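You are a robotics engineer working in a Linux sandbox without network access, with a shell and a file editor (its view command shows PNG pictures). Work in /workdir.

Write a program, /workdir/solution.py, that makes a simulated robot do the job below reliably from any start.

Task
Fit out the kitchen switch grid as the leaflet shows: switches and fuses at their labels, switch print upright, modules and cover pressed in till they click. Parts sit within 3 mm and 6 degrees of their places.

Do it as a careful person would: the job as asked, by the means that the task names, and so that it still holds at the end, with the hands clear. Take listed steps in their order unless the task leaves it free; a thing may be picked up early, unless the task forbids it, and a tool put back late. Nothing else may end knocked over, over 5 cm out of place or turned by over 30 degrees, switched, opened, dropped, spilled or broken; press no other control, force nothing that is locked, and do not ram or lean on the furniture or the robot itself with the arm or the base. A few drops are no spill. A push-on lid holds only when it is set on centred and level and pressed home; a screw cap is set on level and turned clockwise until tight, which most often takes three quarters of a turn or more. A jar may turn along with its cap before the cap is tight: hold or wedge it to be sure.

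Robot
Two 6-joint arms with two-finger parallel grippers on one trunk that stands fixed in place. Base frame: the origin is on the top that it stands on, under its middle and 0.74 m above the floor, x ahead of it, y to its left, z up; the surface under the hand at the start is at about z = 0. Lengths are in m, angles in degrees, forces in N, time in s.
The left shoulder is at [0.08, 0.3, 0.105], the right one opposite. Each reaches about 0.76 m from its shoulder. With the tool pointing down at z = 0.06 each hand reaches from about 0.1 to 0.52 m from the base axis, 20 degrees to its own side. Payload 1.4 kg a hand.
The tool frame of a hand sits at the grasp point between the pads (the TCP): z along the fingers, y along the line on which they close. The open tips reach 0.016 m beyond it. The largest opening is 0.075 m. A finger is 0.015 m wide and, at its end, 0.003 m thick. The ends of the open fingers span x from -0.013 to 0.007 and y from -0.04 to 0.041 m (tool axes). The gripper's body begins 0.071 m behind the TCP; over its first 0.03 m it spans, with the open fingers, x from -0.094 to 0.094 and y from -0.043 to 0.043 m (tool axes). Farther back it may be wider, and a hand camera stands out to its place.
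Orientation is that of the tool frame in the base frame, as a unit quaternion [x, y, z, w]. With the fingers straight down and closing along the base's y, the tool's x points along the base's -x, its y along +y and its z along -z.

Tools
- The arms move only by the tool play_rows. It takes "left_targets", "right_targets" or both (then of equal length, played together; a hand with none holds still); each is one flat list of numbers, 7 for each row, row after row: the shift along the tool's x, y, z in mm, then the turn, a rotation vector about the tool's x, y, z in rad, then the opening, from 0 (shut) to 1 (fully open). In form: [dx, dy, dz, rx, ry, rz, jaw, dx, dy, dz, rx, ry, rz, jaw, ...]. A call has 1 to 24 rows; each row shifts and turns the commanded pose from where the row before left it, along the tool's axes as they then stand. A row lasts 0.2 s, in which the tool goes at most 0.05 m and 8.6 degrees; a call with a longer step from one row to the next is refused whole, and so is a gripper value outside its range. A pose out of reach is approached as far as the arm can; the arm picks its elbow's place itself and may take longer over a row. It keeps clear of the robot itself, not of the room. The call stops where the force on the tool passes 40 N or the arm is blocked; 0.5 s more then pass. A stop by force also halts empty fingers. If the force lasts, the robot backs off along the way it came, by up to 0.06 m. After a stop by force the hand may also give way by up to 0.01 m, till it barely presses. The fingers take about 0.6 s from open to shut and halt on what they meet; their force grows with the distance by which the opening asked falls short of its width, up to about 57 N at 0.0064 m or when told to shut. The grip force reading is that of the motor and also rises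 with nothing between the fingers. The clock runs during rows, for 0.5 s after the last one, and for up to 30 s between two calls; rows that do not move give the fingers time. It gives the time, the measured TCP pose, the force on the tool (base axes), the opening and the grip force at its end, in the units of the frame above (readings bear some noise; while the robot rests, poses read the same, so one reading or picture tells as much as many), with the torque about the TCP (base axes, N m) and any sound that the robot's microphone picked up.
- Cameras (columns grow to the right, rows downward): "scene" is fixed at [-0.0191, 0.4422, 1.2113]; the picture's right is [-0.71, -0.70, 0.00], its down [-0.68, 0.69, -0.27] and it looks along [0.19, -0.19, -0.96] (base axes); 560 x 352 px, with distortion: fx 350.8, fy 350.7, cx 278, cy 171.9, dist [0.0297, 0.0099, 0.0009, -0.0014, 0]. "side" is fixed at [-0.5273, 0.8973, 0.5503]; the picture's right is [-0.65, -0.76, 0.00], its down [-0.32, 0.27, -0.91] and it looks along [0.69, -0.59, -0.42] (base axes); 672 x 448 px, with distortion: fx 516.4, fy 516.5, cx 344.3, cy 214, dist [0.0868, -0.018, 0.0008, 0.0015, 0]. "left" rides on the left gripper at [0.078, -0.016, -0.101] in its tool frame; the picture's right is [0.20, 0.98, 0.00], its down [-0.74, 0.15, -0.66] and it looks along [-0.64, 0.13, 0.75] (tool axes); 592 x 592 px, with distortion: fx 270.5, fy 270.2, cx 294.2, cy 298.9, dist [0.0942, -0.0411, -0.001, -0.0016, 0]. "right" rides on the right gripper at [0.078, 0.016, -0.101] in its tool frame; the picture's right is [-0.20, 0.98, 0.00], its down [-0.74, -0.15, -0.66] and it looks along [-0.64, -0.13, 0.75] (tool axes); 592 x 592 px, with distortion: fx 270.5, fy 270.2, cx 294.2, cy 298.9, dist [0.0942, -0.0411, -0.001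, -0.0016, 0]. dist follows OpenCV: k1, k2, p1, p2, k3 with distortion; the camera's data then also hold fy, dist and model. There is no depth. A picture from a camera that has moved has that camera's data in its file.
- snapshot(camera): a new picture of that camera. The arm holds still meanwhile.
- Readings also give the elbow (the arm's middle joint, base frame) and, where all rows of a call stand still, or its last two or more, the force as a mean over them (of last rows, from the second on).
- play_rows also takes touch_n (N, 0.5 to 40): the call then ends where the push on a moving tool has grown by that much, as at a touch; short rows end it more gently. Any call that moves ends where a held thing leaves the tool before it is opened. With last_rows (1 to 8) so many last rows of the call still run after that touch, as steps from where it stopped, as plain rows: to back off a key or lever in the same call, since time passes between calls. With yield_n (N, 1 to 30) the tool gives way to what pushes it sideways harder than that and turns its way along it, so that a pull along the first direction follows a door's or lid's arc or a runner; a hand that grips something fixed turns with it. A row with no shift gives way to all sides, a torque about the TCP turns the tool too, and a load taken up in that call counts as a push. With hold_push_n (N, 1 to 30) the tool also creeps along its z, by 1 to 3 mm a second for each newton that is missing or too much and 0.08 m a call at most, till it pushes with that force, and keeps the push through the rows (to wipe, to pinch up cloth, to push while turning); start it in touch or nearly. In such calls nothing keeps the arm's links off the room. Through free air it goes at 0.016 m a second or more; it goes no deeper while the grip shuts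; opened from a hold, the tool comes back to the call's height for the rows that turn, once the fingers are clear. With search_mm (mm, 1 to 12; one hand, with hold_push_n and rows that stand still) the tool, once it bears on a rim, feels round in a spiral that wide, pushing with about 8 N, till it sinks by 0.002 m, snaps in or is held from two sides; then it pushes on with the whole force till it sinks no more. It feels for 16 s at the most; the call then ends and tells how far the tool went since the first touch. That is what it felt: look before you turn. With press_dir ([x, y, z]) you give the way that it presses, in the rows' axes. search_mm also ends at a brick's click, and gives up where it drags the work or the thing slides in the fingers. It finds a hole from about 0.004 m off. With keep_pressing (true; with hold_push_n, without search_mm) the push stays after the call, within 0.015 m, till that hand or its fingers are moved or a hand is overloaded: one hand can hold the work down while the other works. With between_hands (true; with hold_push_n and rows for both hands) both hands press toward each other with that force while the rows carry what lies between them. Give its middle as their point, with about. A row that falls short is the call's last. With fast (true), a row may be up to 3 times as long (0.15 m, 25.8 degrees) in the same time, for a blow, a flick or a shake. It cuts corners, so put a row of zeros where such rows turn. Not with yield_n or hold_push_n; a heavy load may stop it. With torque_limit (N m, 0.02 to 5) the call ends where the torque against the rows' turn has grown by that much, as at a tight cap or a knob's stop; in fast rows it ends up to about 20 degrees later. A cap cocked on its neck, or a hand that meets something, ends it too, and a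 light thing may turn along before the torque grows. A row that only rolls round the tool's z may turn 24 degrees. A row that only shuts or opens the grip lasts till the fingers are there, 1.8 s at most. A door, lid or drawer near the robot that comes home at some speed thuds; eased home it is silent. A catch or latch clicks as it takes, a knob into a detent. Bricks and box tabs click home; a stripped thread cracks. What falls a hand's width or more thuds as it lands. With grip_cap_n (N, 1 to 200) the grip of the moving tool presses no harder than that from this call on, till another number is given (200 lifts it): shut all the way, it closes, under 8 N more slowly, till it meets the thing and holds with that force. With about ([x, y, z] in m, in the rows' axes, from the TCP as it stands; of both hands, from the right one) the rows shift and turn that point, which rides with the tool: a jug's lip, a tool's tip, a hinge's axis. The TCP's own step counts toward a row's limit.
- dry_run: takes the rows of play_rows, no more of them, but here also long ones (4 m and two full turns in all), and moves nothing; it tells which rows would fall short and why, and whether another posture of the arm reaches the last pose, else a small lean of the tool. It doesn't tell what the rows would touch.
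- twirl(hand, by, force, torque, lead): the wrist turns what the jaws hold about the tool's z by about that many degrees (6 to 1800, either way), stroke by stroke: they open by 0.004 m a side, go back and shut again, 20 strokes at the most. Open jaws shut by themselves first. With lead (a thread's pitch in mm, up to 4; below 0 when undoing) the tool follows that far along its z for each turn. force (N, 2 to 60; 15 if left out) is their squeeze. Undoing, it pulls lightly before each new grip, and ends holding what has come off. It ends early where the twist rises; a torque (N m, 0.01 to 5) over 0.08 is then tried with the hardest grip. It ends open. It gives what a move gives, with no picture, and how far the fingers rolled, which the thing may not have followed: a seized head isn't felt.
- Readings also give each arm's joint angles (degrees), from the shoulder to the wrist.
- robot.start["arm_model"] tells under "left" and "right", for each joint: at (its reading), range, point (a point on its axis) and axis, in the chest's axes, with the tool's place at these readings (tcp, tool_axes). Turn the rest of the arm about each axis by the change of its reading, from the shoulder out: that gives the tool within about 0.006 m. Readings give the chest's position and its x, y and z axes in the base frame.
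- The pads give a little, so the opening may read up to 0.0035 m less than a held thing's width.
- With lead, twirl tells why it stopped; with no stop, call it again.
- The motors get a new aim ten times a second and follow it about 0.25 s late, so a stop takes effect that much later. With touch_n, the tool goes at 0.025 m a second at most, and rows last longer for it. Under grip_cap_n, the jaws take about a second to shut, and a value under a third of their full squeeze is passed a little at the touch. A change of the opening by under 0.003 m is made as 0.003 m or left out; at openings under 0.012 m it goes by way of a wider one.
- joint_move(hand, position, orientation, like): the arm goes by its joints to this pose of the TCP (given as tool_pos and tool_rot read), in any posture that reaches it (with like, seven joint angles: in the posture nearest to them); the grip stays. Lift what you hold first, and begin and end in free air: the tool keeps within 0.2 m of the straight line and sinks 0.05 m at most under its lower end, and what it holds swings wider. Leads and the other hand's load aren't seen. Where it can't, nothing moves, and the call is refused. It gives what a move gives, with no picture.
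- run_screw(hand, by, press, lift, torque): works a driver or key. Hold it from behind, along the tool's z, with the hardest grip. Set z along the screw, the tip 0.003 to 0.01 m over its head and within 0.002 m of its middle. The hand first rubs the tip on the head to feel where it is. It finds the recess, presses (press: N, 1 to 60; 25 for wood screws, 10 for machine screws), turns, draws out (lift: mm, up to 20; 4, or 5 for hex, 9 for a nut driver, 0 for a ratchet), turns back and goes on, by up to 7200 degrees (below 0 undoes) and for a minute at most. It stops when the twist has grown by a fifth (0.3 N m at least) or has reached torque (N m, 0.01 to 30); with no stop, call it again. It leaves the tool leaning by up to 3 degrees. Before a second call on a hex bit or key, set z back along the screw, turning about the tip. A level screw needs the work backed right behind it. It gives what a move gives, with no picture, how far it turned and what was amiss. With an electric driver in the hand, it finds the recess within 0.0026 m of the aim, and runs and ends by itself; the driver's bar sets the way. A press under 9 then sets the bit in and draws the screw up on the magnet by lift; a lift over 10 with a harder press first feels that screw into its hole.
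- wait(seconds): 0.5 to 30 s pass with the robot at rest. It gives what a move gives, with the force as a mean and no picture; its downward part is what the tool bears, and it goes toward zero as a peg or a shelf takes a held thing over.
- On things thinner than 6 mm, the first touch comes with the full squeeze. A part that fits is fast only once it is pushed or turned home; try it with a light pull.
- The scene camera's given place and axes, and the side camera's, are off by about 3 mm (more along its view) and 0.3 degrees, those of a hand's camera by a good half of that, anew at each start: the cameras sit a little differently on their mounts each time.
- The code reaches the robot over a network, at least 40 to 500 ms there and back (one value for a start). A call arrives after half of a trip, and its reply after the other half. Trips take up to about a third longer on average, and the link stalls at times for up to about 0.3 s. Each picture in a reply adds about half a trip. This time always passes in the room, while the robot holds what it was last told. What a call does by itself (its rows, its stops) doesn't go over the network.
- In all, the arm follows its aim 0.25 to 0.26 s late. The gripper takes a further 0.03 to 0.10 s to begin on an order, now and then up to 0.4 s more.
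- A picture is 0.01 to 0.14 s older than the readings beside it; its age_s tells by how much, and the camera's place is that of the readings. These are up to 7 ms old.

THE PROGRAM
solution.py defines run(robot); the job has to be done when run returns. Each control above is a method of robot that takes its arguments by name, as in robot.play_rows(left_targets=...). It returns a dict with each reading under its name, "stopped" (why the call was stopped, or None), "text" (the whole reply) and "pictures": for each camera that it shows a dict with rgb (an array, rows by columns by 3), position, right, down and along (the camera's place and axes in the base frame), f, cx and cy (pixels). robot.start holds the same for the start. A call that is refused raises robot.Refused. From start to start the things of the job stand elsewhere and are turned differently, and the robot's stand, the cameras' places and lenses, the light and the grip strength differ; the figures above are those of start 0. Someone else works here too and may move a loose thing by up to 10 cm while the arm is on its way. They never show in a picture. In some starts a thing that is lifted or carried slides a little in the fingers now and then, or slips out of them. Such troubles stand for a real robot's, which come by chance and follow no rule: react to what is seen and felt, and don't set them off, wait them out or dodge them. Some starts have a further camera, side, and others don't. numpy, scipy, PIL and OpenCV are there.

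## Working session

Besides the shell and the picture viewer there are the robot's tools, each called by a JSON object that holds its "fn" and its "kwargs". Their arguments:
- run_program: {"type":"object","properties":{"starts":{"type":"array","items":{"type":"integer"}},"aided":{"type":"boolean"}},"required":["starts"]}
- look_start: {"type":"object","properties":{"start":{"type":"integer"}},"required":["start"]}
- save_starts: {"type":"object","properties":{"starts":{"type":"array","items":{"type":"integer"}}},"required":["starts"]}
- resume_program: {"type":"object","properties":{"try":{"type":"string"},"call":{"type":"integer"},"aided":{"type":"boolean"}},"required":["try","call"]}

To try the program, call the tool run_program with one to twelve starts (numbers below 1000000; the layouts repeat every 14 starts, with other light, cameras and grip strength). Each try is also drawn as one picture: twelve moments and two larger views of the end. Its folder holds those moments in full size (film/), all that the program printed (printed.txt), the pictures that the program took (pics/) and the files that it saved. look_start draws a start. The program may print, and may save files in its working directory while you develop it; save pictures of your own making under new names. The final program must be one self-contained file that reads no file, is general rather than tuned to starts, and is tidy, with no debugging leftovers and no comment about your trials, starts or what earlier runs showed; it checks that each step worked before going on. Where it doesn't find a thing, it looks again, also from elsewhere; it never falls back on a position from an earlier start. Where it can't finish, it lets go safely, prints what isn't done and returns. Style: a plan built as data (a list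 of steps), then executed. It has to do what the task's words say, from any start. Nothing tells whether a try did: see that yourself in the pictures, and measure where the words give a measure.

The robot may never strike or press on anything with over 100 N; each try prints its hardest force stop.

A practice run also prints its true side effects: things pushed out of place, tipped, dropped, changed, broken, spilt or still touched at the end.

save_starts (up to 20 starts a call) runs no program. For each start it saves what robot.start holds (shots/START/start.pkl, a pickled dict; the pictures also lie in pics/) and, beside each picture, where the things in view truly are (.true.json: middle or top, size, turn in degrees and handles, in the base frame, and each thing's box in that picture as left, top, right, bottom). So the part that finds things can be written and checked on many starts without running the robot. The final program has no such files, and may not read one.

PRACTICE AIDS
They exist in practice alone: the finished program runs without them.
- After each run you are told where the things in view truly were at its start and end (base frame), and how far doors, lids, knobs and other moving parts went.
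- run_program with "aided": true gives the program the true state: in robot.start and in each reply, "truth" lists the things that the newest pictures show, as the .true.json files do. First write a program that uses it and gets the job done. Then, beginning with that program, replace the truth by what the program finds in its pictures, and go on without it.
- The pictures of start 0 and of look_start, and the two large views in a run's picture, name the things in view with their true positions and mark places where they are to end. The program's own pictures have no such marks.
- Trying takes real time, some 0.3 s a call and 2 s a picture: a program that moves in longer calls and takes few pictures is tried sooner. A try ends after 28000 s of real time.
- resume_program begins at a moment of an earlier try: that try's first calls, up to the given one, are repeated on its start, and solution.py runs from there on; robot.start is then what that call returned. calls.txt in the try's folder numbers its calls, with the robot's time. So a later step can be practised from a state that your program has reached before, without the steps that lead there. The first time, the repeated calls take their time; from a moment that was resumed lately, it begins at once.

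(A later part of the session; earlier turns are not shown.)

```bash
cd /workdir && cat parts/60* 
```

```text
# ---------------------------------------------------------------- knowing where things are

UNMODELLED = spread(0.5, 0.5, 0.5, 0.2, 0.2, 0.2)    # of the tool's pose, beyond the joints' errors
ARM_DOUBT = np.r_[np.array([1, 1, 1, 2.2, 2.2, 2.2, 0, 0.12, 0.2, 0.4, 0.4, 0]) * DEG,
                  np.diag(spread(8, 8, 4, 0.6, 0.6, 0)) ** 0.5, np.diag(spread(1.2, 1.2, 1.5, 0.25, 0.25, 0.25)) ** 0.5]
FIRST_DOUBT = np.diag(np.r_[ARM_DOUBT, ARM_DOUBT, 0.008, 0.008, 0.001, 0, 0, 3 * DEG] ** 2)
GOOD_FIT = 0.3
CRUISE = 0.085                                       # what a travelling hand and its load stay above
GRID_PAINT = [
    ("black", np.array([((k - 2.5) * PITCH + dx, side * y, 0) for k in range(6) for dx in (-5, 5)
                        for side in (-1, 1) for y in (24, 34, 44)]) * MM),
    ("light", np.array([(side * x, y, 0) for side in (-1, 1) for x in (82, 96) for y in range(-60, 61, 15)]
                      + [(x, side * 62, 0) for side in (-1, 1) for x in range(-75, 76, 15)]) * MM),
    ("wood", np.array([(side * 112, y, -30) for side in (-1, 1) for y in range(-60, 61, 15)]
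                      + [(x, side * 82, -30) for side in (-1, 1) for x in range(-75, 76, 15)]) * MM),
]


def paint_match(view, W):
    """How well the least well matched of the empty grid's colours shows, with the grid at W."""
    shares = []
    for colour, points in GRID_PAINT:
        seen = move(inv(view.T) @ W, points)
        seen = seen[view.sees(seen) & ~hidden(points, move(inv(W), view.T[:3, 3]), GRID.shape.solids, -0.5 * MM)]
        shares.append(view.likeness(sample(view.image, view.pixels(seen)), colour).sum() / (len(seen) + 8) if len(seen) else 0)
    return min(shares)


def gap(points, a, b):
    """Distances of the points from the line between a and b."""
    along = np.clip((points - a) @ (b - a) / ((b - a) @ (b - a)), 0, 1)
    return np.linalg.norm(points - a - np.outer(along, b - a), axis=1)


class Bench:
    """The arms, the grid with what is fitted in it, and one filter for the arms' errors and the grid's pose."""

    def __init__(self, robot):
        self.robot = robot
        self.arms = [Arm(robot, hand) for hand in ("left", "right")]
        self.cov = FIRST_DOUBT.copy()
        self.grid, self.assembly, self.main = None, GRID.shape, None

    def other(self, arm):
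        return self.arms[1 - self.arms.index(arm)]

    def scene(self, picture=None):
        """A view of the fixed camera, with the robot's own parts as blockers."""
        view = View(picture or self.robot.snapshot(camera="scene")["pictures"]["scene"])
        rods = [(np.zeros(3), np.array([0, 0, 0.05]), 0.05), (np.zeros(3), np.array([0, 0, 0.9]), 0.025)]
        for arm in self.arms:
            rods += arm.links.rods(arm.q) + [(*move(arm.tool(), [(-0.03, y, -0.07), (0.03, 0, -0.08)]), 0.05)
                                             for y in (-0.03, 0.03)]
            rods.append((arm.links.base + (-0.01, -0.08, 0), arm.links.base + (-0.01, 0.08, 0), 0.045))
        view.blockers = [rod(*r) @ view.T for r in rods]
        return view

    def measure(self, arm, view, shape, W=None, doubt=0, good=GOOD_FIT, **search):
        """Fits a shape that is expected at W (None: the grid) and learns from it. Gives the pose as this
        arm sees it from here, or None."""
        own = slice(24 * self.arms.index(arm), 24 * self.arms.index(arm) + 24)
        H = np.zeros((6, len(self.cov)))
        if W is None:
            W, H[:, -6:] = self.grid, np.eye(6)
        H[:, own] = -adjoint(inv(W)) @ arm.error_terms(view.q)
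        view.T = arm.tool(view.q) @ arm.camera
        expected = inv(view.T) @ W
        cov = H @ self.cov @ H.T + doubt + carried(UNMODELLED, inv(W) @ arm.tool(view.q))
        fit = view.track(shape, expected, cov, **search)
        if fit.score < good:
            return None
        gain = self.cov @ H.T @ np.linalg.inv(cov)
        change = gain @ untwist(inv(expected) @ fit.T)
        self.cov -= gain @ (cov - np.linalg.inv(fit.info + np.linalg.inv(cov))) @ gain.T
        self.cov[own, own] += np.diag((0.01 * ARM_DOUBT) ** 2)
        for each, errors in zip(self.arms, change[:-6].reshape(2, 24)):
            each.errors = each.errors + errors
        self.grid = self.grid @ twist(change[-6:])
        view.T = arm.tool(view.q) @ arm.camera
        return view.T @ fit.T

    def clearance(self, arm, q):
        """Roughly how far the gripper stays from the rest of the robot, with the other arm parked."""
        balls, radii = move(arm.tool(q), GRIPPER_BALLS[:, :3]), GRIPPER_BALLS[:, 3]
        other, foot = self.other(arm), arm.links.base
        (_, shoulder, _), (_, elbow, _) = arm.links.rods(q)[:2]
        rods = [(foot + (0, 0, 0.05), shoulder, 0.032), (shoulder, elbow, 0.015), (np.zeros(3), np.array([0, 0, 0.9]), 0.064)]
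        rods += [(each.links.base + (-0.01, -0.072, 0.013), each.links.base + (-0.01, 0.072, 0.013), 0.042) for each in self.arms]
        rods += other.links.rods(other.parked)[:3]
        return min((gap(balls, a, b) - radii - r).min() for a, b, r in rods)

    def allows(self, arm, q, spare=3 * DEG, clearance=-0.015):
        """Whether the arm can take these readings with its gripper clear of the bench, the grid and the robot."""
        if q is None or (q < arm.links.low + spare).any() or (q > arm.links.high - spare).any():
            return False
        if any(np.abs(q - barred).max() < 3 * DEG for barred in arm.barred):
            return False
        return self.room(move(arm.tool(q), GRIPPER_BODY), 0.022).min() > 0.005 and self.clearance(arm, q) > clearance

    def room(self, points, cover):
        """How far the points are from the grid, and from the bench were it covered so high."""
        points, heights = move(inv(self.grid), points), points[:, 2]
        boxes = ((0.1, 0.07, 0), (0.08, 0.055, cover))
        return np.min([heights - cover] + [np.linalg.norm(np.maximum(np.c_[np.abs(points[:, :2]), points[:, 2]] - box, 0), axis=1)
                                           for box in boxes], 0)

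    def raised(self, arm, q):
        """Readings near q at which the hand and its load are at travelling height."""
        high = np.r_[q[0], arm.links.inverse(shift(*arm.links.base + (0.34, 0, 0.15)) @ turn(y=-8 * DEG) @ DOWN)[1:4],
                     q[4] / 2, q[5]]
        for candidate in np.linspace(q, high, 15):
            if move(arm.tool(candidate), arm.outline)[:, 2].min() > CRUISE - MM:
                break
        return candidate

    def lifted(self, arm, q):
        """Readings on the way straight up from q, to travelling height or as far as the arm can."""
        T, path = arm.tool(q), [q]
        rise = CRUISE - move(T, arm.outline)[:, 2].min()
        for z in np.linspace(0, rise, int(rise / 0.015) + 2)[1:] if rise > 0 else ():
            q = arm.solve(shift(z=z) @ T)
            if not self.allows(arm, q, DEG):
                break
            path.append(q)
        return path

    def route(self, arm, goal):
        """Up, over all that lies on the bench, round the robot's column and down to the given readings."""
        if self.other(arm).busy:
            self.park(self.other(arm))
        up, down = self.lifted(arm, arm.goal), self.lifted(arm, goal)[::-1]
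        start, end = up[-1], down[0]
        ways = []
        for corner in ((start + end) / 2, np.r_[end[0], start[1:]], np.r_[start[0], end[1:]]):
            way = [self.raised(arm, q) for a, b in ((start, corner), (corner, end))
                   for q in np.linspace(a, b, int(np.abs(b - a).max() / (6 * DEG)) + 2)[1:]]
            ways.append((min(0.01, *(self.clearance(arm, q) for q in way)), way))
            if ways[-1][0] == 0.01:
                break
        return up[1:] + max(ways, key=lambda option: option[0])[1] + down

    def travel(self, arm, goal):
        if goal is None:
            raise Trouble("the way leads out of reach")
        path, arm.busy = self.route(arm, goal), True
        arm.follow(path + [goal])
        if arm.adrift:
            arm.anchor()
        arm.take_stock()

    def park(self, arm):
        arm.busy, other = False, self.other(arm)
        busy, other.busy = other.busy, False
        self.travel(arm, arm.parked)
        arm.busy, other.busy = False, busy

    def viewpoint(self, arm, place, spin=0):
        """Readings at which the hand's camera has the place in view, with the hand spun by so many degrees."""
        x, y = place[:2] - arm.links.base[:2]
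        reach, bearing = np.hypot(x, y), np.arctan2(y, x)
        near = move(shift(*place), ring(0.03, 0.03, 0) + [(0, 0, 0)])
        blockers, best = draw_fingers(WIDEST).solids, (np.inf, None)
        options = itertools.product(np.arange(-0.09, 0.4, 0.03), (0, 0.04, -0.04, 0.08, -0.08), (0, 12, 24, 36))
        for cost, back, aside, lean in sorted((20 * abs(b) + 30 * abs(a) + l / 20, b, a, l) for b, a, l in options):
            T = (shift(*arm.links.base) @ turn(z=bearing) @ shift(reach - back, aside, 0.125) @ turn(y=-lean * DEG)
                 @ turn(z=spin * DEG) @ DOWN)
            if cost < best[0] and T[0, 3] < 0.46 and self.allows(arm, arm.solve(T), clearance=0.015):
                seen = move(inv(T @ arm.camera), near)
                blind = hidden(move(inv(T), near), arm.camera[:3, 3], blockers, 0)
                blind |= (np.abs(seen[:, :2]) > seen[:, 2:]).any(1)
                best = min(best, (cost + 3 * blind.sum(), arm.solve(T)), key=lambda option: option[0])
        return best

    def look(self, arm, place, spin=0):
        goal = self.viewpoint(arm, place, spin)[1]
        if goal is None:
            return None
        arm.jaw = 1.0
        self.travel(arm, goal)
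        return arm.snap()

    def grid_hints(self, view):
        """Poses that the grid may have in this view, the likeliest first."""
        thing = Thing("grid", GRID, "plain")
        poses = [match(view, thing, place, [shift(z=GRID_TOP * MM)], 1, 24)[0].W for _, place in spots(view, thing)[:6]]
        T = inv(view.T)
        poses = [view.T @ view.search(GRID.shape, T @ W, spread(8, 8, 0.1, 0.1, 0.1, 5), GRID_PAINT, (1.5, 1, 1, 1))
                 for W in poses]
        return sorted(poses, key=lambda W: -paint_match(view, W))

    def calibrate(self, arm):
        """Looks at the grid from several sides, which tells the joints' errors; the fingers tell the camera's seat."""
        if arm.calibrated:
            return
        seats, seen = [], 0
        for spin, aside in ((0, 0), (0, 0.06), (50, 0), (95, -0.02), (-50, 0), (-95, 0.02)):
            view = self.look(arm, move(self.grid, (aside, 0.02, 0)), spin)
            if view is None:
                continue
            fingers = draw_fingers(arm.opening)
            fingers.solids, view.blockers = [], []
            fit = view.track(fingers, inv(arm.camera_as_read), spread(3, 2, 3, 0.1, 0.1, 0.1), blurs=(4, 3, 2, 1.5, 1, 1))
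            if fit.score > 0.4:
                seats.append(untwist(fit.T @ arm.camera_as_read))
            view.blockers = draw_fingers(arm.opening).placed(fit.T)
            if seats:
                arm.camera = arm.camera_as_read @ inv(twist(np.median(seats, 0)))
            wide = dict(paint=GRID_PAINT, blurs=(8, 6, 4, 3, 2, 1.5, 1, 1), tries=800) if seen < 3 else {}
            seen += self.measure(arm, view, self.assembly, **wide) is not None
        if seen < 2 or not seats:
            raise Trouble("the grid does not show clearly")
        arm.calibrated = True

    def find_grid(self):
        """Tries the places at which the fixed camera seems to show the grid, till a hand's camera confirms one."""
        for W in self.grid_hints(self.scene(None if self.main else self.robot.start["pictures"]["scene"]))[:2]:
            self.grid, self.cov = W if np.sin(yaw_of(W)) < 0 else W @ FLIP, FIRST_DOUBT.copy()
            self.main = min(self.arms, key=lambda arm: np.linalg.norm(arm.links.base - W[:3, 3]))
            self.main.errors = np.zeros(24)
            with suppress(Trouble):
                return self.calibrate(self.main)
        for arm in self.arms if self.main else ():
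            self.park(arm)
        raise Trouble("the grid is not to be seen")
```

```bash
cd /workdir && cat parts/65* 
```

```text
# ---------------------------------------------------------------- finding the loose things

ON_BENCH = spread(3, 3, 1.2, 0.15, 0.15, 6)
CELL = 0.004                                    # of the map of the bench
WORKING_AREA = 0.57                             # to either side of the grid
SURE_UNMARKED = 0.44                            # the least score of a sure fit where no print or pocket backs it

Sighting = namedtuple("Sighting", "view W place sure")


def print_contrast(view, T):
    """How strongly a line of print shows on the raised half of the rocker of a switch at T."""
    lines = rocker(np.linspace(-6, 6, 25), (1, 1.5, 5, 6, 7, 8, 11.5, 12))
    light = view.tones_at(move(T, lines))[:, 0].reshape(8, -1)
    ink = light[2:6] - light[[0, 1, 6, 7]].mean(0)
    return abs(ink.mean()) + ink.std()


def as_printed(view, form, T):
    """Of a standing switch's two poses that look alike but for the print, the one that the print tells."""
    if form is SWITCH and stands(view.T @ T):
        return max((T, T @ FLIP), key=lambda T: print_contrast(view, T))
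    return T


def darker_half(tones):
    """The typical tone of a surface, without its print and glints."""
    return np.median(tones[np.argsort(tones[:, 0])[:len(tones) // 2 + 1]], 0)


def genuine(view, thing, T):
    """Whether what was fitted at T has the thing's own marks: its colour, and a pocket or print on its top."""
    form = thing.form
    face, covered = move(T, form.face), view.outline(form.shape, T, -1) > 0
    seen = view.sees(face)
    if seen.mean() < 0.6 or not covered.any():
        return False
    outline = view.stands_out(form.shape, T, hue(thing))
    if form is CARRIER:
        redness = darker_half(view.tones(view.image[covered]))[1]
        log('  genuine', view.n, thing.name, (view.T @ T)[:3, 3], outline, redness)
        return thing.colour == ("red" if redness > 0.4 else "brown" if redness > 0.03 else "black")
    if not stands(view.T @ T):
        return outline > 0.45
    brightness = darker_half(view.tones_at(face[seen]))[0]
    pocket, rim = (np.median(view.tones_at(move(T, points))[:, 0]) for points in (POCKET, HOLDER.face))
    hollow = pocket - rim < -0.55
    if form is SWITCH:
        ink = print_contrast(view, T)
        shade = hue(thing) != "plain" or (ink - brightness > 0.95) == (thing.colour == "black")
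        return outline > 0.5 and not hollow and ink > 0.14 and shade
    if form is HOLDER:
        return outline > 0.1 and hollow and brightness > -0.4
    return outline > 0.35 and (brightness < -0.25) == (thing.colour == "black")


def squared(form, W):
    """The pose nearest to W in which the thing can rest on a level surface."""
    swings = [swing(W[:3, :3] @ R[2, :3], UP) for R in [np.eye(4), *form.tumbles]]
    return about(move(W, middle(form.shape)), max(swings, key=np.trace)) @ W


def depth_doubt(T, sigma):
    """The covariance of a pose T in a camera's frame whose distance alone is in doubt."""
    ray = np.r_[inv(T)[:3, 3] / np.linalg.norm(T[:3, 3]), 0, 0, 0] * sigma
    return np.outer(ray, ray)


class Finder(Bench):
    """Keeps the views that the hands have had of the bench, and finds things in them."""

    def __init__(self, robot):
        super().__init__(robot)
        self.views = []
        self.upset = False      # whether things may have fallen over
        self.losses = {}        # where each kind of thing has left a hand
        self.misses = Counter()
        self.xs, self.ys = (c + np.arange(-round(h / CELL), round(h / CELL) + 1) * CELL
                            for c, h in zip(BENCH.mean(0), np.ptp(BENCH, axis=0) / 2))
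        self.clutter = np.full((len(self.ys), len(self.xs)), np.nan)

    def look(self, arm, place, spin=0):
        view = super().look(arm, place, spin)
        if view is not None:
            view.arm, view.place, view.spin, view.spent, view.sightings = arm, place, spin, [], {}
            self.views.append(view)
            self.survey(view)
        return view

    def inspect(self, place, spin=0):
        """A view of the place from the arm that suits it best."""
        arm = min(self.arms, key=lambda arm: self.viewpoint(arm, place)[0] + 2 * (not arm.busy) + 2 * (not arm.calibrated))
        if self.viewpoint(arm, place)[1] is None:
            return None
        self.calibrate(arm)
        return self.look(arm, place, spin) or self.look(arm, place)

    def survey(self, view):
        """Notes in the map where this view shows anything but bare wood."""
        flat, seen = view.plan(np.r_[BENCH.mean(0), 0], np.ptp(BENCH, axis=0) / 2, CELL)
        foreign = (view.likeness(flat, "wood") < 0.02) | (np.linalg.norm(edge_field(flat, 1), axis=2) > 0.9)
        seen = cv2.erode(np.uint8(seen & self.cells(view.place, 0.17)), np.ones((5, 5))) > 0
        self.clutter[seen] = foreign[seen]

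    def cells(self, place, size):
        """The cells of the map within a square round the place."""
        return np.outer(np.abs(self.ys - place[1]) < size, np.abs(self.xs - place[0]) < size)

    def bare(self, place, size):
        """Whether only wood has been seen round the place; None while some of it has not been seen."""
        cells = self.cells(place, size)
        if cv2.blur(np.nan_to_num(self.clutter) * cells, (9, 9)).max() > 0.25:
            return False
        return None if np.isnan(self.clutter[cells]).mean() > 0.15 else True

    def crowding(self, points):
        """How many of the points may be in touch with something that stands on the bench."""
        x, y, z = points.T
        taken = self.clutter[np.searchsorted(self.ys[:-1], y), np.searchsorted(self.xs[:-1], x)]
        return np.nan_to_num(taken, nan=0.2) @ np.clip((0.046 - z) / 0.01, 0, 1)

    def on_grid(self, place):
        return (np.abs(move(inv(self.grid), place)[:2]) < (0.1, 0.07)).all()

    def on_bench(self, place):
        """Whether the place is in the working area round the grid, and neither on the grid nor on the robot."""
        feet = any((np.abs(place - arm.links.base - (-0.01, 0, 0))[:2] < (0.042, 0.1)).all() for arm in self.arms)
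        return (abs(place[1] - self.grid[1, 3]) < WORKING_AREA and np.linalg.norm(place[:2]) > 0.05
                and not feet and not self.on_grid(place))

    def hints(self, view, thing, near=None):
        """Places where the thing's colour shows: the clearest first, or those near a point."""
        found = [(score, place) for score, place in spots(view, thing) if self.on_bench(place)]
        if near is None:
            return [place for _, place in found]
        found = [(distance_across(place, near) - 0.1 * score, place) for score, place in found]
        return [place for distance, place in sorted(found, key=lambda spot: spot[0]) if distance < 0.25]

    def recognise(self, view, thing, guesses, least, loose=False):
        """The sighting that the best fit from these rough poses makes, if that is the thing."""
        form, fits = thing.form, []
        for W in guesses:
            T = as_printed(view, form, inv(view.T) @ W)
            fit = view.refine(form.shape, T, T, level(ON_BENCH + spread(0, 0, 2, 1, 1, 0), W) + depth_doubt(T, 0.008 * loose))
            fits.append((fit.score + 0.05 * stands(W), fit))
        best = max(fits, key=lambda option: option[0])[1] if fits else None
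        if best is None or best.score < min(least, 0.36):
            return None
        T = as_printed(view, form, best.T)
        if not genuine(view, thing, T):
            return None
        W = squared(form, view.T @ T)
        log('  sighted', view.n, thing.name, move(W, middle(form.shape)) / MM, round(np.arccos(W[2, 2].clip(-1, 1)) / DEG), best.score)
        return Sighting(view, W, move(W, middle(form.shape)), best.score > least)

    def standing(self, view, thing):
        """Sightings of such things upright."""
        rests = [shift(z=height * MM) for height in thing.form.supports]
        if thing.rating:
            eye = view.T[:3, 3]
            for score, P in prints(view, thing.rating, np.r_[view.place[:2], 0.034], 0.25):
                if score > 0.67 and not self.on_grid(P[:3, 3]):
                    along = [(eye[2] - rest[2, 3] - CAP * MM) / (eye[2] - P[2, 3]) for rest in rests]
                    feet = [(eye + (P[:3, 3] - eye) * s) * (1, 1, 0) for s in along]
                    guesses = [pose(P[:3, :3], foot) @ rest for foot, rest in zip(feet, rests)]
                    yield self.recognise(view, thing, guesses, thing.form.sure)
        else:
            for place in self.hints(view, thing, view.place)[:10]:
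                guesses = [find.W for find in match(view, thing, place, rests, 3) if find.colour > 0.15]
                yield self.recognise(view, thing, guesses, thing.form.sure)

    def any_way_up(self, view, thing, place, least):
        """The sighting of such a thing at a place, however it may have come to lie."""
        shape = thing.form.shape
        rests = [shift(z=height * MM) @ resting(shape, R) for height in (0, TRAY) for R in [np.eye(4), *thing.form.tumbles]]
        guesses = [find.W for find in match(view, thing, place, rests, 2) if find.colour > 0.1]
        return self.recognise(view, thing, guesses, least, loose=True)

    def fallen(self, view, thing):
        for place in self.hints(view, thing, view.place)[:5]:
            yield self.any_way_up(view, thing, place, SURE_UNMARKED)

    def sightings(self, thing):
        """Those of such things that may still be there: upright ones first, and new and central ones."""
        for method, views in ((self.standing, self.views), (self.fallen, self.views[-3:] if self.upset else [])):
            for view in views[::-1]:
                key = thing.name, method.__name__
                if key not in view.sightings:
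                    view.T = view.arm.tool(view.q) @ view.arm.camera
                    view.sightings[key] = sorted(filter(None, method(view, thing)),
                                                 key=lambda each: distance_across(each.place, view.place))
                    view.fields.clear()
                for each in view.sightings[key]:
                    if all(distance_across(each.place, place) > 0.02 for place in view.spent):
                        yield each

    def forget(self, place):
        for view in self.views:
            view.spent.append(place)

    def scene_hints(self, thing):
        for arm in self.arms:
            if arm.busy and self.upset:
                self.park(arm)
        yield from self.hints(self.scene(), thing)[:4 + 2 * self.misses[thing.name]]

    def places_to_look(self, thing):
        """Where it was lost, what the fixed camera hints at and the whole bench; doubtful sightings in between."""
        sweep = [np.array([x, self.grid[1, 3] + y, 0.02]) for y in (-0.18, 0.18, -0.36, 0.36, 0, -0.52, 0.52)
                 for x in (0.14, 0.38)]
        sweep.sort(key=lambda place: max([0] + [k for k, view in enumerate(self.views)
                                                if distance_across(view.place, place) < 0.1]))
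        places, visited = itertools.chain(self.losses.get(thing.name, ()), self.scene_hints(thing), sweep), []
        while True:
            options = itertools.chain((each.place for each in self.sightings(thing)), places)
            visited.append(next((place for place in options
                                 if all(distance_across(place, other) > 0.03 for other in visited)), None))
            if visited[-1] is None:
                return
            yield visited[-1]

    def second_look(self, thing, first):
        """Checks a sighting from another side, which also tells its height and whether it lies askew."""
        form, W = thing.form, first.W
        depth = depth_doubt(inv(first.view.T) @ W, 0.012)
        doubts = [carried(level(doubt, W), shift(*middle(form.shape))) + depth
                  for doubt in (spread(1.5, 1.5, 1, 0.3, 0.3, 4), spread(3, 3, 2, 12, 12, 6))]
        for spin in (80, -80, 40, -40):
            view = self.look(first.view.arm, first.view.place, first.view.spin + spin)
            if view is None:
                continue
            fit = view.track(form.shape, inv(view.T) @ W, doubts[0])
            found = squared(form, view.T @ fit.T)
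            height = lowest(form.shape, found)
            drop = min((support * MM - height for support in (*form.supports, TRAY)), key=abs)
            found = shift(z=drop * (abs(drop) < 0.004)) @ found
            if self.upset:
                askew = view.track(form.shape, inv(view.T) @ W, doubts[1])
                log('  askew', askew.score, untwist(inv(W) @ view.T @ askew.T) / U)
                if askew.score > fit.score + 0.08:
                    fit, found = askew, view.T @ askew.T
            log('  second', view.n, fit.score, height / MM, untwist(inv(W) @ found) / U)
            if fit.score > (0.28 if stands(W) else 0.38):
                return found
        return None

    def confirm(self, thing, sighting):
        """The pose of a thing that was sighted in the middle of the newest view; None if it does not hold."""
        if self.upset:
            least = thing.form.sure if stands(sighting.W) else SURE_UNMARKED
            again = self.any_way_up(sighting.view, thing, sighting.place, least)
            if again is not None and again.sure and not stands(again.W):
                sighting = again
        elif thing.form is not CARRIER:
            view = sighting.view
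            return self.measure(view.arm, view, thing.form.shape, sighting.W, ON_BENCH, good=0.2)
        return self.second_look(thing, sighting)

    def find(self, thing, lead=None):
        """The thing's pose in a new view from close by; lead is where to look first."""
        places, refuted = self.places_to_look(thing), []
        spin = (0, 40, -40, 80, -80)[self.misses[thing.name] % 5]
        fresh = None if lead is None else self.inspect(lead, spin)
        for _ in range(45):
            best = next((each for each in self.sightings(thing)
                         if each.sure and all(distance_across(each.place, place) > 0.02 for place in refuted)), None)
            if best is None:
                place = next(places, None)
                if place is None:
                    break
                fresh = self.inspect(place, spin)
            elif best.view is fresh and distance_across(best.place, fresh.place) < 0.04:
                W = self.confirm(thing, best)
                if W is not None:
                    return W
                refuted.append(best.place)
            else:
                self.forget(best.place)
                fresh = self.inspect(best.place, spin)
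        self.misses[thing.name] += 1
        raise Trouble(f"the {thing.name} is not to be seen")
```

```bash
cd /workdir && cat parts/70* 
```

```text
# ---------------------------------------------------------------- handling the things

Take = namedtuple("Take", "cost arm grip")
GRASPED = spread(1.5, 0.5, 1.5, 0.6, 0.4, 0.6)  # of a thing just taken, about the fingertips
SLID = spread(4, 0.5, 4, 0.7, 9, 0.7)           # and of one that has moved between them
AT_TIPS = shift(z=TIP)
APPROACH = 0.032
GAPE = 0.009                                    # by which the open jaws are wider than the thing
FINGER_CORNERS = np.vstack(draw_fingers(MM).corners[:4])
U = (MM, MM, MM, DEG, DEG, DEG)


def eased(form, goal, grip):
    """Where to let go of a thing that is to rest at the goal: tipped so that the tool need lean less."""
    back = -(goal @ grip.pose)[:3, 2]
    lean = np.arccos(np.clip(back[2], -1, 1))
    tip = np.clip(lean - 32 * DEG, 0, (form.sway if stands(goal) else 30) * DEG)
    W = about(goal[:3, 3], twist(untwist(swing(back, UP)) * tip / max(lean, DEG))) @ goal
    return shift(z=-lowest(form.shape, W)) @ W


class Load:
    """A thing in a hand. held is its pose in the tool's frame, stop where to set it down unless it may go onward."""

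    def __init__(self, thing, arm, held, origin, stop):
        self.thing, self.shape, self.arm, self.held = thing, thing.form.shape, arm, held
        self.origin, self.stop, self.onward = origin, stop, stop is None
        self.width, self.setbacks = arm.opening, 0
        self.view = self.mask = None

    def where(self):
        return self.arm.tool() @ self.held

    def grip(self):
        return Grip(inv(self.held), self.width, 0, 0)

    def lost(self):
        return self.arm.opening < self.width / 2

    def gauge(self, doubt):
        """Measures how it sits in the hand, and keeps the picture."""
        arm, view = self.arm, self.arm.snap()
        fit = view.track(self.shape, inv(arm.camera) @ self.held, doubt)
        log('gauge', round(fit.score, 2), untwist(inv(AT_TIPS) @ arm.camera @ fit.T @ inv(self.held) @ AT_TIPS) / U, arm.opening)
        self.held, self.view = arm.camera @ fit.T, view
        self.mask = view.outline(self.shape, fit.T, 1) > view.outline(draw_fingers(arm.opening), inv(arm.camera), 3)
        arm.outline = np.vstack([FINGERTIPS, move(self.held, np.vstack(self.shape.corners))])

    def check(self):
        """Makes sure that it still sits as it did. Gives the view, with the load as a blocker."""
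        if self.lost():
            raise Trouble(f"the {self.thing.name} has slipped out")
        view = self.arm.snap()
        drift = view.drift(self.view, self.mask)
        log('drift', drift)
        if drift > 1.3:
            raise Trouble(f"the {self.thing.name} has slid in the fingers")
        view.blockers += self.shape.placed(inv(self.arm.camera) @ self.held)
        return view


class Handler(Finder):
    """Gets things into a hand, upright and within reach of their seats in the grid."""

    def __init__(self, robot):
        super().__init__(robot)
        self.load = None
        self.leads = {}     # where each kind of thing was last left

    def strain(self, arm, W, grip):
        """How awkward it is for the arm to come down on a thing at W with this grip."""
        T = W @ grip.pose
        if T[2, 2] > -0.6 or abs(T[2, 1]) > 0.5:
            return NEVER
        fingers = FINGER_CORNERS + np.sign(FINGER_CORNERS) * (0, grip.width / 2 + 0.005, 0)
        q = arm.solve(T)
        if (not self.allows(arm, q) or not self.allows(arm, arm.solve(shift(z=0.045) @ T))
                or self.room(move(T, fingers), -3 * MM).min() < 1.5 * MM):
            return NEVER
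        reach = distance_across(T[:3, 3], arm.links.base)
        return (8 * (1 + T[2, 2]) + 10 * max(reach - 0.35, 0) + 10 * max(abs(q[5]) - 105 * DEG, 0)
                + 150 * max(0.02 - self.clearance(arm, q), 0) + 1.5 * self.crowding(move(T, GRIPPER_BODY)))

    def feasible(self, take, W):
        """Asks the robot about a grip that brings the gripper near its body."""
        arm, T = take.arm, W @ take.grip.pose
        if self.clearance(arm, arm.solve(T)) > 0.03:
            return True
        arm.jaw = (take.grip.width + GAPE) / WIDEST
        stops = [arm.solve(shift(x, y, z) @ T) for z in (APPROACH, -0.003) for x, y, _ in ring(0.004, 0.004, 0)]
        return all(q is not None for q in stops) and arm.accepts(self.route(arm, stops[0]), stops)

    def takes(self, W, grips):
        """The ways to take up a thing at W, the best first."""
        takes = [Take(self.strain(arm, W, grip) + 0.5 * (not arm.busy) + 2 * (not arm.calibrated)
                      + 3 * (grip.askew > 0) + grip.askew / 20, arm, grip)
                 for arm in self.arms for grip in grips if stands(W) or not grip.askew]
        return sorted((take for take in takes if take.cost < NEVER), key=lambda take: take.cost)

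    def direct(self, thing, W, seats):
        """The ways to take the thing at W straight to one of its seats, the best first."""
        takes = self.takes(W, [grip for grip in thing.form.grips if grip.cost < NEVER and stands(W)])
        takes = [Take(cost + grip.cost + 2 * min(self.strain(arm, self.grid @ seat, grip) for seat in seats), arm, grip)
                 for cost, arm, grip in takes]
        return sorted((take for take in takes if take.cost < 12), key=lambda take: take.cost)

    def onward_cost(self, thing, W, seats):
        """Of taking the thing at W to a seat or, if it lies, of standing it up on the spot."""
        if stands(W):
            return min([NEVER] + [take.cost for take in self.direct(thing, W, seats)])
        upright = about(W[:3, 3], swing(W[:3, 2], UP)) @ W
        return 10 + min([NEVER] + [cost + self.strain(arm, eased(thing.form, upright, grip), grip)
                                   for cost, arm, grip in self.takes(W, thing.form.grips)])

    def free_places(self, arm, seat, size):
        """Places on the bench that are not known to be taken, those handiest for this arm and for the seat first."""
        places = lattice(np.arange(0.16, 0.53 - size, 0.02), np.arange(-0.7, 0.7, 0.02))
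        strain = {each: np.abs(np.linalg.norm(places - each.links.base, axis=1) - 0.28) for each in self.arms}
        fitters = [each for each in self.arms
                   if each is self.main or distance_across((self.grid @ seat)[:3, 3], each.links.base) < 0.41]
        costs = (strain[arm] + 2 * np.min([strain[each] for each in fitters], 0)
                 + 0.1 * np.linalg.norm(places - self.grid[:3, 3], axis=1))
        chosen = []
        for place in places[np.argsort(costs)]:
            if (self.on_bench(place) and (np.abs(move(inv(self.grid), place)[:2]) > np.add((0.125, 0.095), size)).any()
                    and all(distance_across(place, other) > 0.07 for other in chosen) and self.bare(place, size) is not False):
                chosen.append(place)
                yield place

    def best_stopover(self, thing, W, takes, seats, size):
        """The take and the pose in which to set the thing down that cost least, with the way onward."""
        form, options = thing.form, []
        rests = [resting(form.shape, R) for R in [np.eye(4), *(() if stands(W) else form.tumbles[:4])]]
        for place in itertools.islice(self.free_places(takes[0].arm, seats[0], size), 6):
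            unseen = 0 if self.bare(place, size) else NEVER if self.load else 0.5
            for yaw, rest in itertools.product(np.arange(8) * np.pi / 4, rests):
                goal = shift(*place) @ turn(z=yaw) @ rest
                options.append(min(((unseen + take.cost + self.strain(take.arm, eased(form, goal, take.grip), take.grip),
                                     take, goal) for take in takes), key=lambda option: option[0]))
        best = NEVER, None, None
        for cost, take, goal in sorted(options, key=lambda option: option[0]):
            if cost + 10 * (not stands(goal)) < best[0]:
                best = min(best, (cost + self.onward_cost(thing, goal, seats), take, goal), key=lambda option: option[0])
        log('relay', best[0], best[1] and (best[1].arm.hand, best[1].grip.lean, best[1].grip.width, best[2][:3, 3], best[2][:3, 2]))
        return best[1:]

    def stopover(self, thing, W, takes, seats):
        """With which of these takes to move the thing at W, and where to let go, so that it can go on to its seat."""
        size = max(0.04, 0.9 * radius(thing.form.shape))
        for _ in range(5 if takes else 0):
            take, goal = self.best_stopover(thing, W, takes, seats, size)
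            if take is None:
                break
            if not self.load:
                self.inspect(goal[:3, 3])
            if self.bare(goal[:3, 3], size) is not False:
                return take, eased(thing.form, goal, take.grip)
        raise Trouble(f"there is no way to bring the {thing.name} within reach")

    def pick(self, thing, W, take, stop=None):
        """Takes the thing up from where it rests."""
        (_, arm, grip), shape, above = take, thing.form.shape, shift(z=APPROACH)
        perched = apart(W, squared(thing.form, W))[1] > 3 * DEG
        self.calibrate(arm)
        arm.jaw = (grip.width + GAPE) / WIDEST
        self.travel(arm, arm.solve(above @ W @ grip.pose))
        for _ in range(3):
            W = self.measure(arm, arm.snap(), shape, W, level(ON_BENCH + perched * spread(0, 0, 1, 3, 3, 0), W), good=0.25)
            if W is None:
                raise Trouble(f"the {thing.name} is no longer where it was")
            distance, angle = apart(arm.tool(), above @ W @ grip.pose)
            log('pick', distance, angle / DEG)
            if distance < 0.008 and angle < 6 * DEG:
                break
            arm.glide(above @ W @ grip.pose)
        arm.glide(shift(z=0.02) @ W @ grip.pose)
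        arm.glide(shift(z=0.002) @ W @ grip.pose)
        arm.settle(W @ grip.pose, (0, 0, TIP), 1.2 * MM)
        off = untwist(inv(arm.tool() @ AT_TIPS) @ W @ grip.pose @ AT_TIPS) * (1, 0, 1, 0, 1, 0)
        self.forget(move(W, middle(shape)))
        arm.set_jaws(0)
        arm.take_stock()
        log('opening', arm.opening, arm.force, off / U)
        width = arm.opening + 1.3 * MM
        if not (20 * MM < width if grip.askew else abs(width - grip.width) < 2.8 * MM):
            raise Trouble(f"the jaws did not close on the {thing.name}")
        self.clutter[self.cells(W[:3, 3], radius(shape) + 0.02)] = np.nan
        self.load = load = Load(thing, arm, AT_TIPS @ twist(off) @ inv(grip.pose @ AT_TIPS), W, stop)
        turned = spread(4, 4, 0, 0, 0, 0.6 * grip.askew) * (grip.askew > 0)
        load.gauge(carried(SLID if perched else GRASPED, inv(load.held) @ AT_TIPS) + turned)
        arm.glide(above @ arm.tool())

    def let_go(self, arm, wider=GAPE):
        """Opens the hand and lifts it clear; where the robot will not go straight up, it finds its own way."""
        self.load, arm.outline, opening = None, FINGERTIPS, arm.opening + wider
        for _ in range(2):
            with suppress(Trouble):
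                arm.set_jaws(opening)
                arm.take_stock()
                return arm.glide(shift(z=APPROACH) @ arm.tool())
        arm.goal = self.raised(arm, arm.parked)
        arm.anchor()
        arm.take_stock()

    def push(self, arm, first, last):
        """Ramps a downward force on the fingertips up or down."""
        forces = np.linspace(first, last, int(abs(last - first) / (1.5 if last > first else 8)) + 2)[1:]
        tips = move(arm.tool(), (0, 0, TIP))
        arm.follow([arm.goal] * len(forces), [arm.links.torques(arm.goal, tips, -force * UP) for force in forces])

    def set_down(self, goal):
        load, arm = self.load, self.load.arm
        home = goal @ inv(load.held)
        self.travel(arm, arm.solve(shift(z=0.015) @ home))
        load.check()
        arm.settle(shift(z=0.005) @ home, load.held[:3, 3], 3 * MM)
        arm.follow(arm.line(shift(z=-0.003) @ home, 0.002))
        self.push(arm, 0, 2)
        log('set down', untwist(inv(goal) @ load.where()) / U, arm.force)
        arm.follow([arm.q] * 2)
        self.leads[load.thing.name] = move(goal, middle(load.shape))
        self.let_go(arm)

    def take_up(self, thing, seats):
        """Finds the thing and picks it up: for one of its seats if that can be done, else for a stopover."""
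        W = self.find(thing, self.leads.pop(thing.name, None))
        self.leads[thing.name] = move(W, middle(thing.form.shape))
        take, stop = next((take for take in self.direct(thing, W, seats) if self.feasible(take, W)), None), None
        log(thing.name, W[:3, 3], yaw_of(W) / DEG, take and (take.arm.hand, take.cost, take.grip.lean), W[:3, 2])
        if take is None:
            takes = (take for take in self.takes(W, thing.form.grips)[:40] if self.feasible(take, W))
            take, stop = self.stopover(thing, W, list(itertools.islice(takes, 8 if stands(W) else 24)), seats)
        self.pick(thing, W, take, stop)
        del self.leads[thing.name]

    def fetch(self, thing, seats):
        """Gets the thing into a hand that can take it to one of its seats, and gives that seat."""
        for _ in range(6):
            if self.load is None:
                self.take_up(thing, seats)
            load = self.load
            strain, k = min((self.strain(load.arm, self.grid @ seat, load.grip()), k) for k, seat in enumerate(seats))
            if load.onward and strain < NEVER:
                return seats[k]
            if load.stop is None and thing.form is CARRIER:
                load.stop = self.stopover(thing, load.origin, [Take(0, load.arm, load.grip())], seats)[1]
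            self.set_down(load.origin if load.stop is None else load.stop)
        raise Trouble(f"the {thing.name} does not come within reach")

    def recover(self):
        """After a trouble: measures anew how a load sits, or notes where it was lost, and brings empty hands clear."""
        self.upset, load = True, self.load
        if load:
            load.setbacks += 1
            load.onward &= load.setbacks < 2
            lost_at = load.where()[:3, 3] * (1, 1, 0)
            with suppress(Trouble):
                if not load.lost():
                    self.travel(load.arm, load.arm.solve(shift(z=0.05) @ load.origin @ inv(load.held)))
                    load.gauge(carried(SLID, inv(load.held) @ AT_TIPS))
            if load.lost():
                self.losses[load.thing.name] = [lost_at, load.origin[:3, 3]]
                self.load = load = None
        for arm in self.arms:
            if arm.busy and self.main and not (load and load.arm is arm):
                self.let_go(arm)
```

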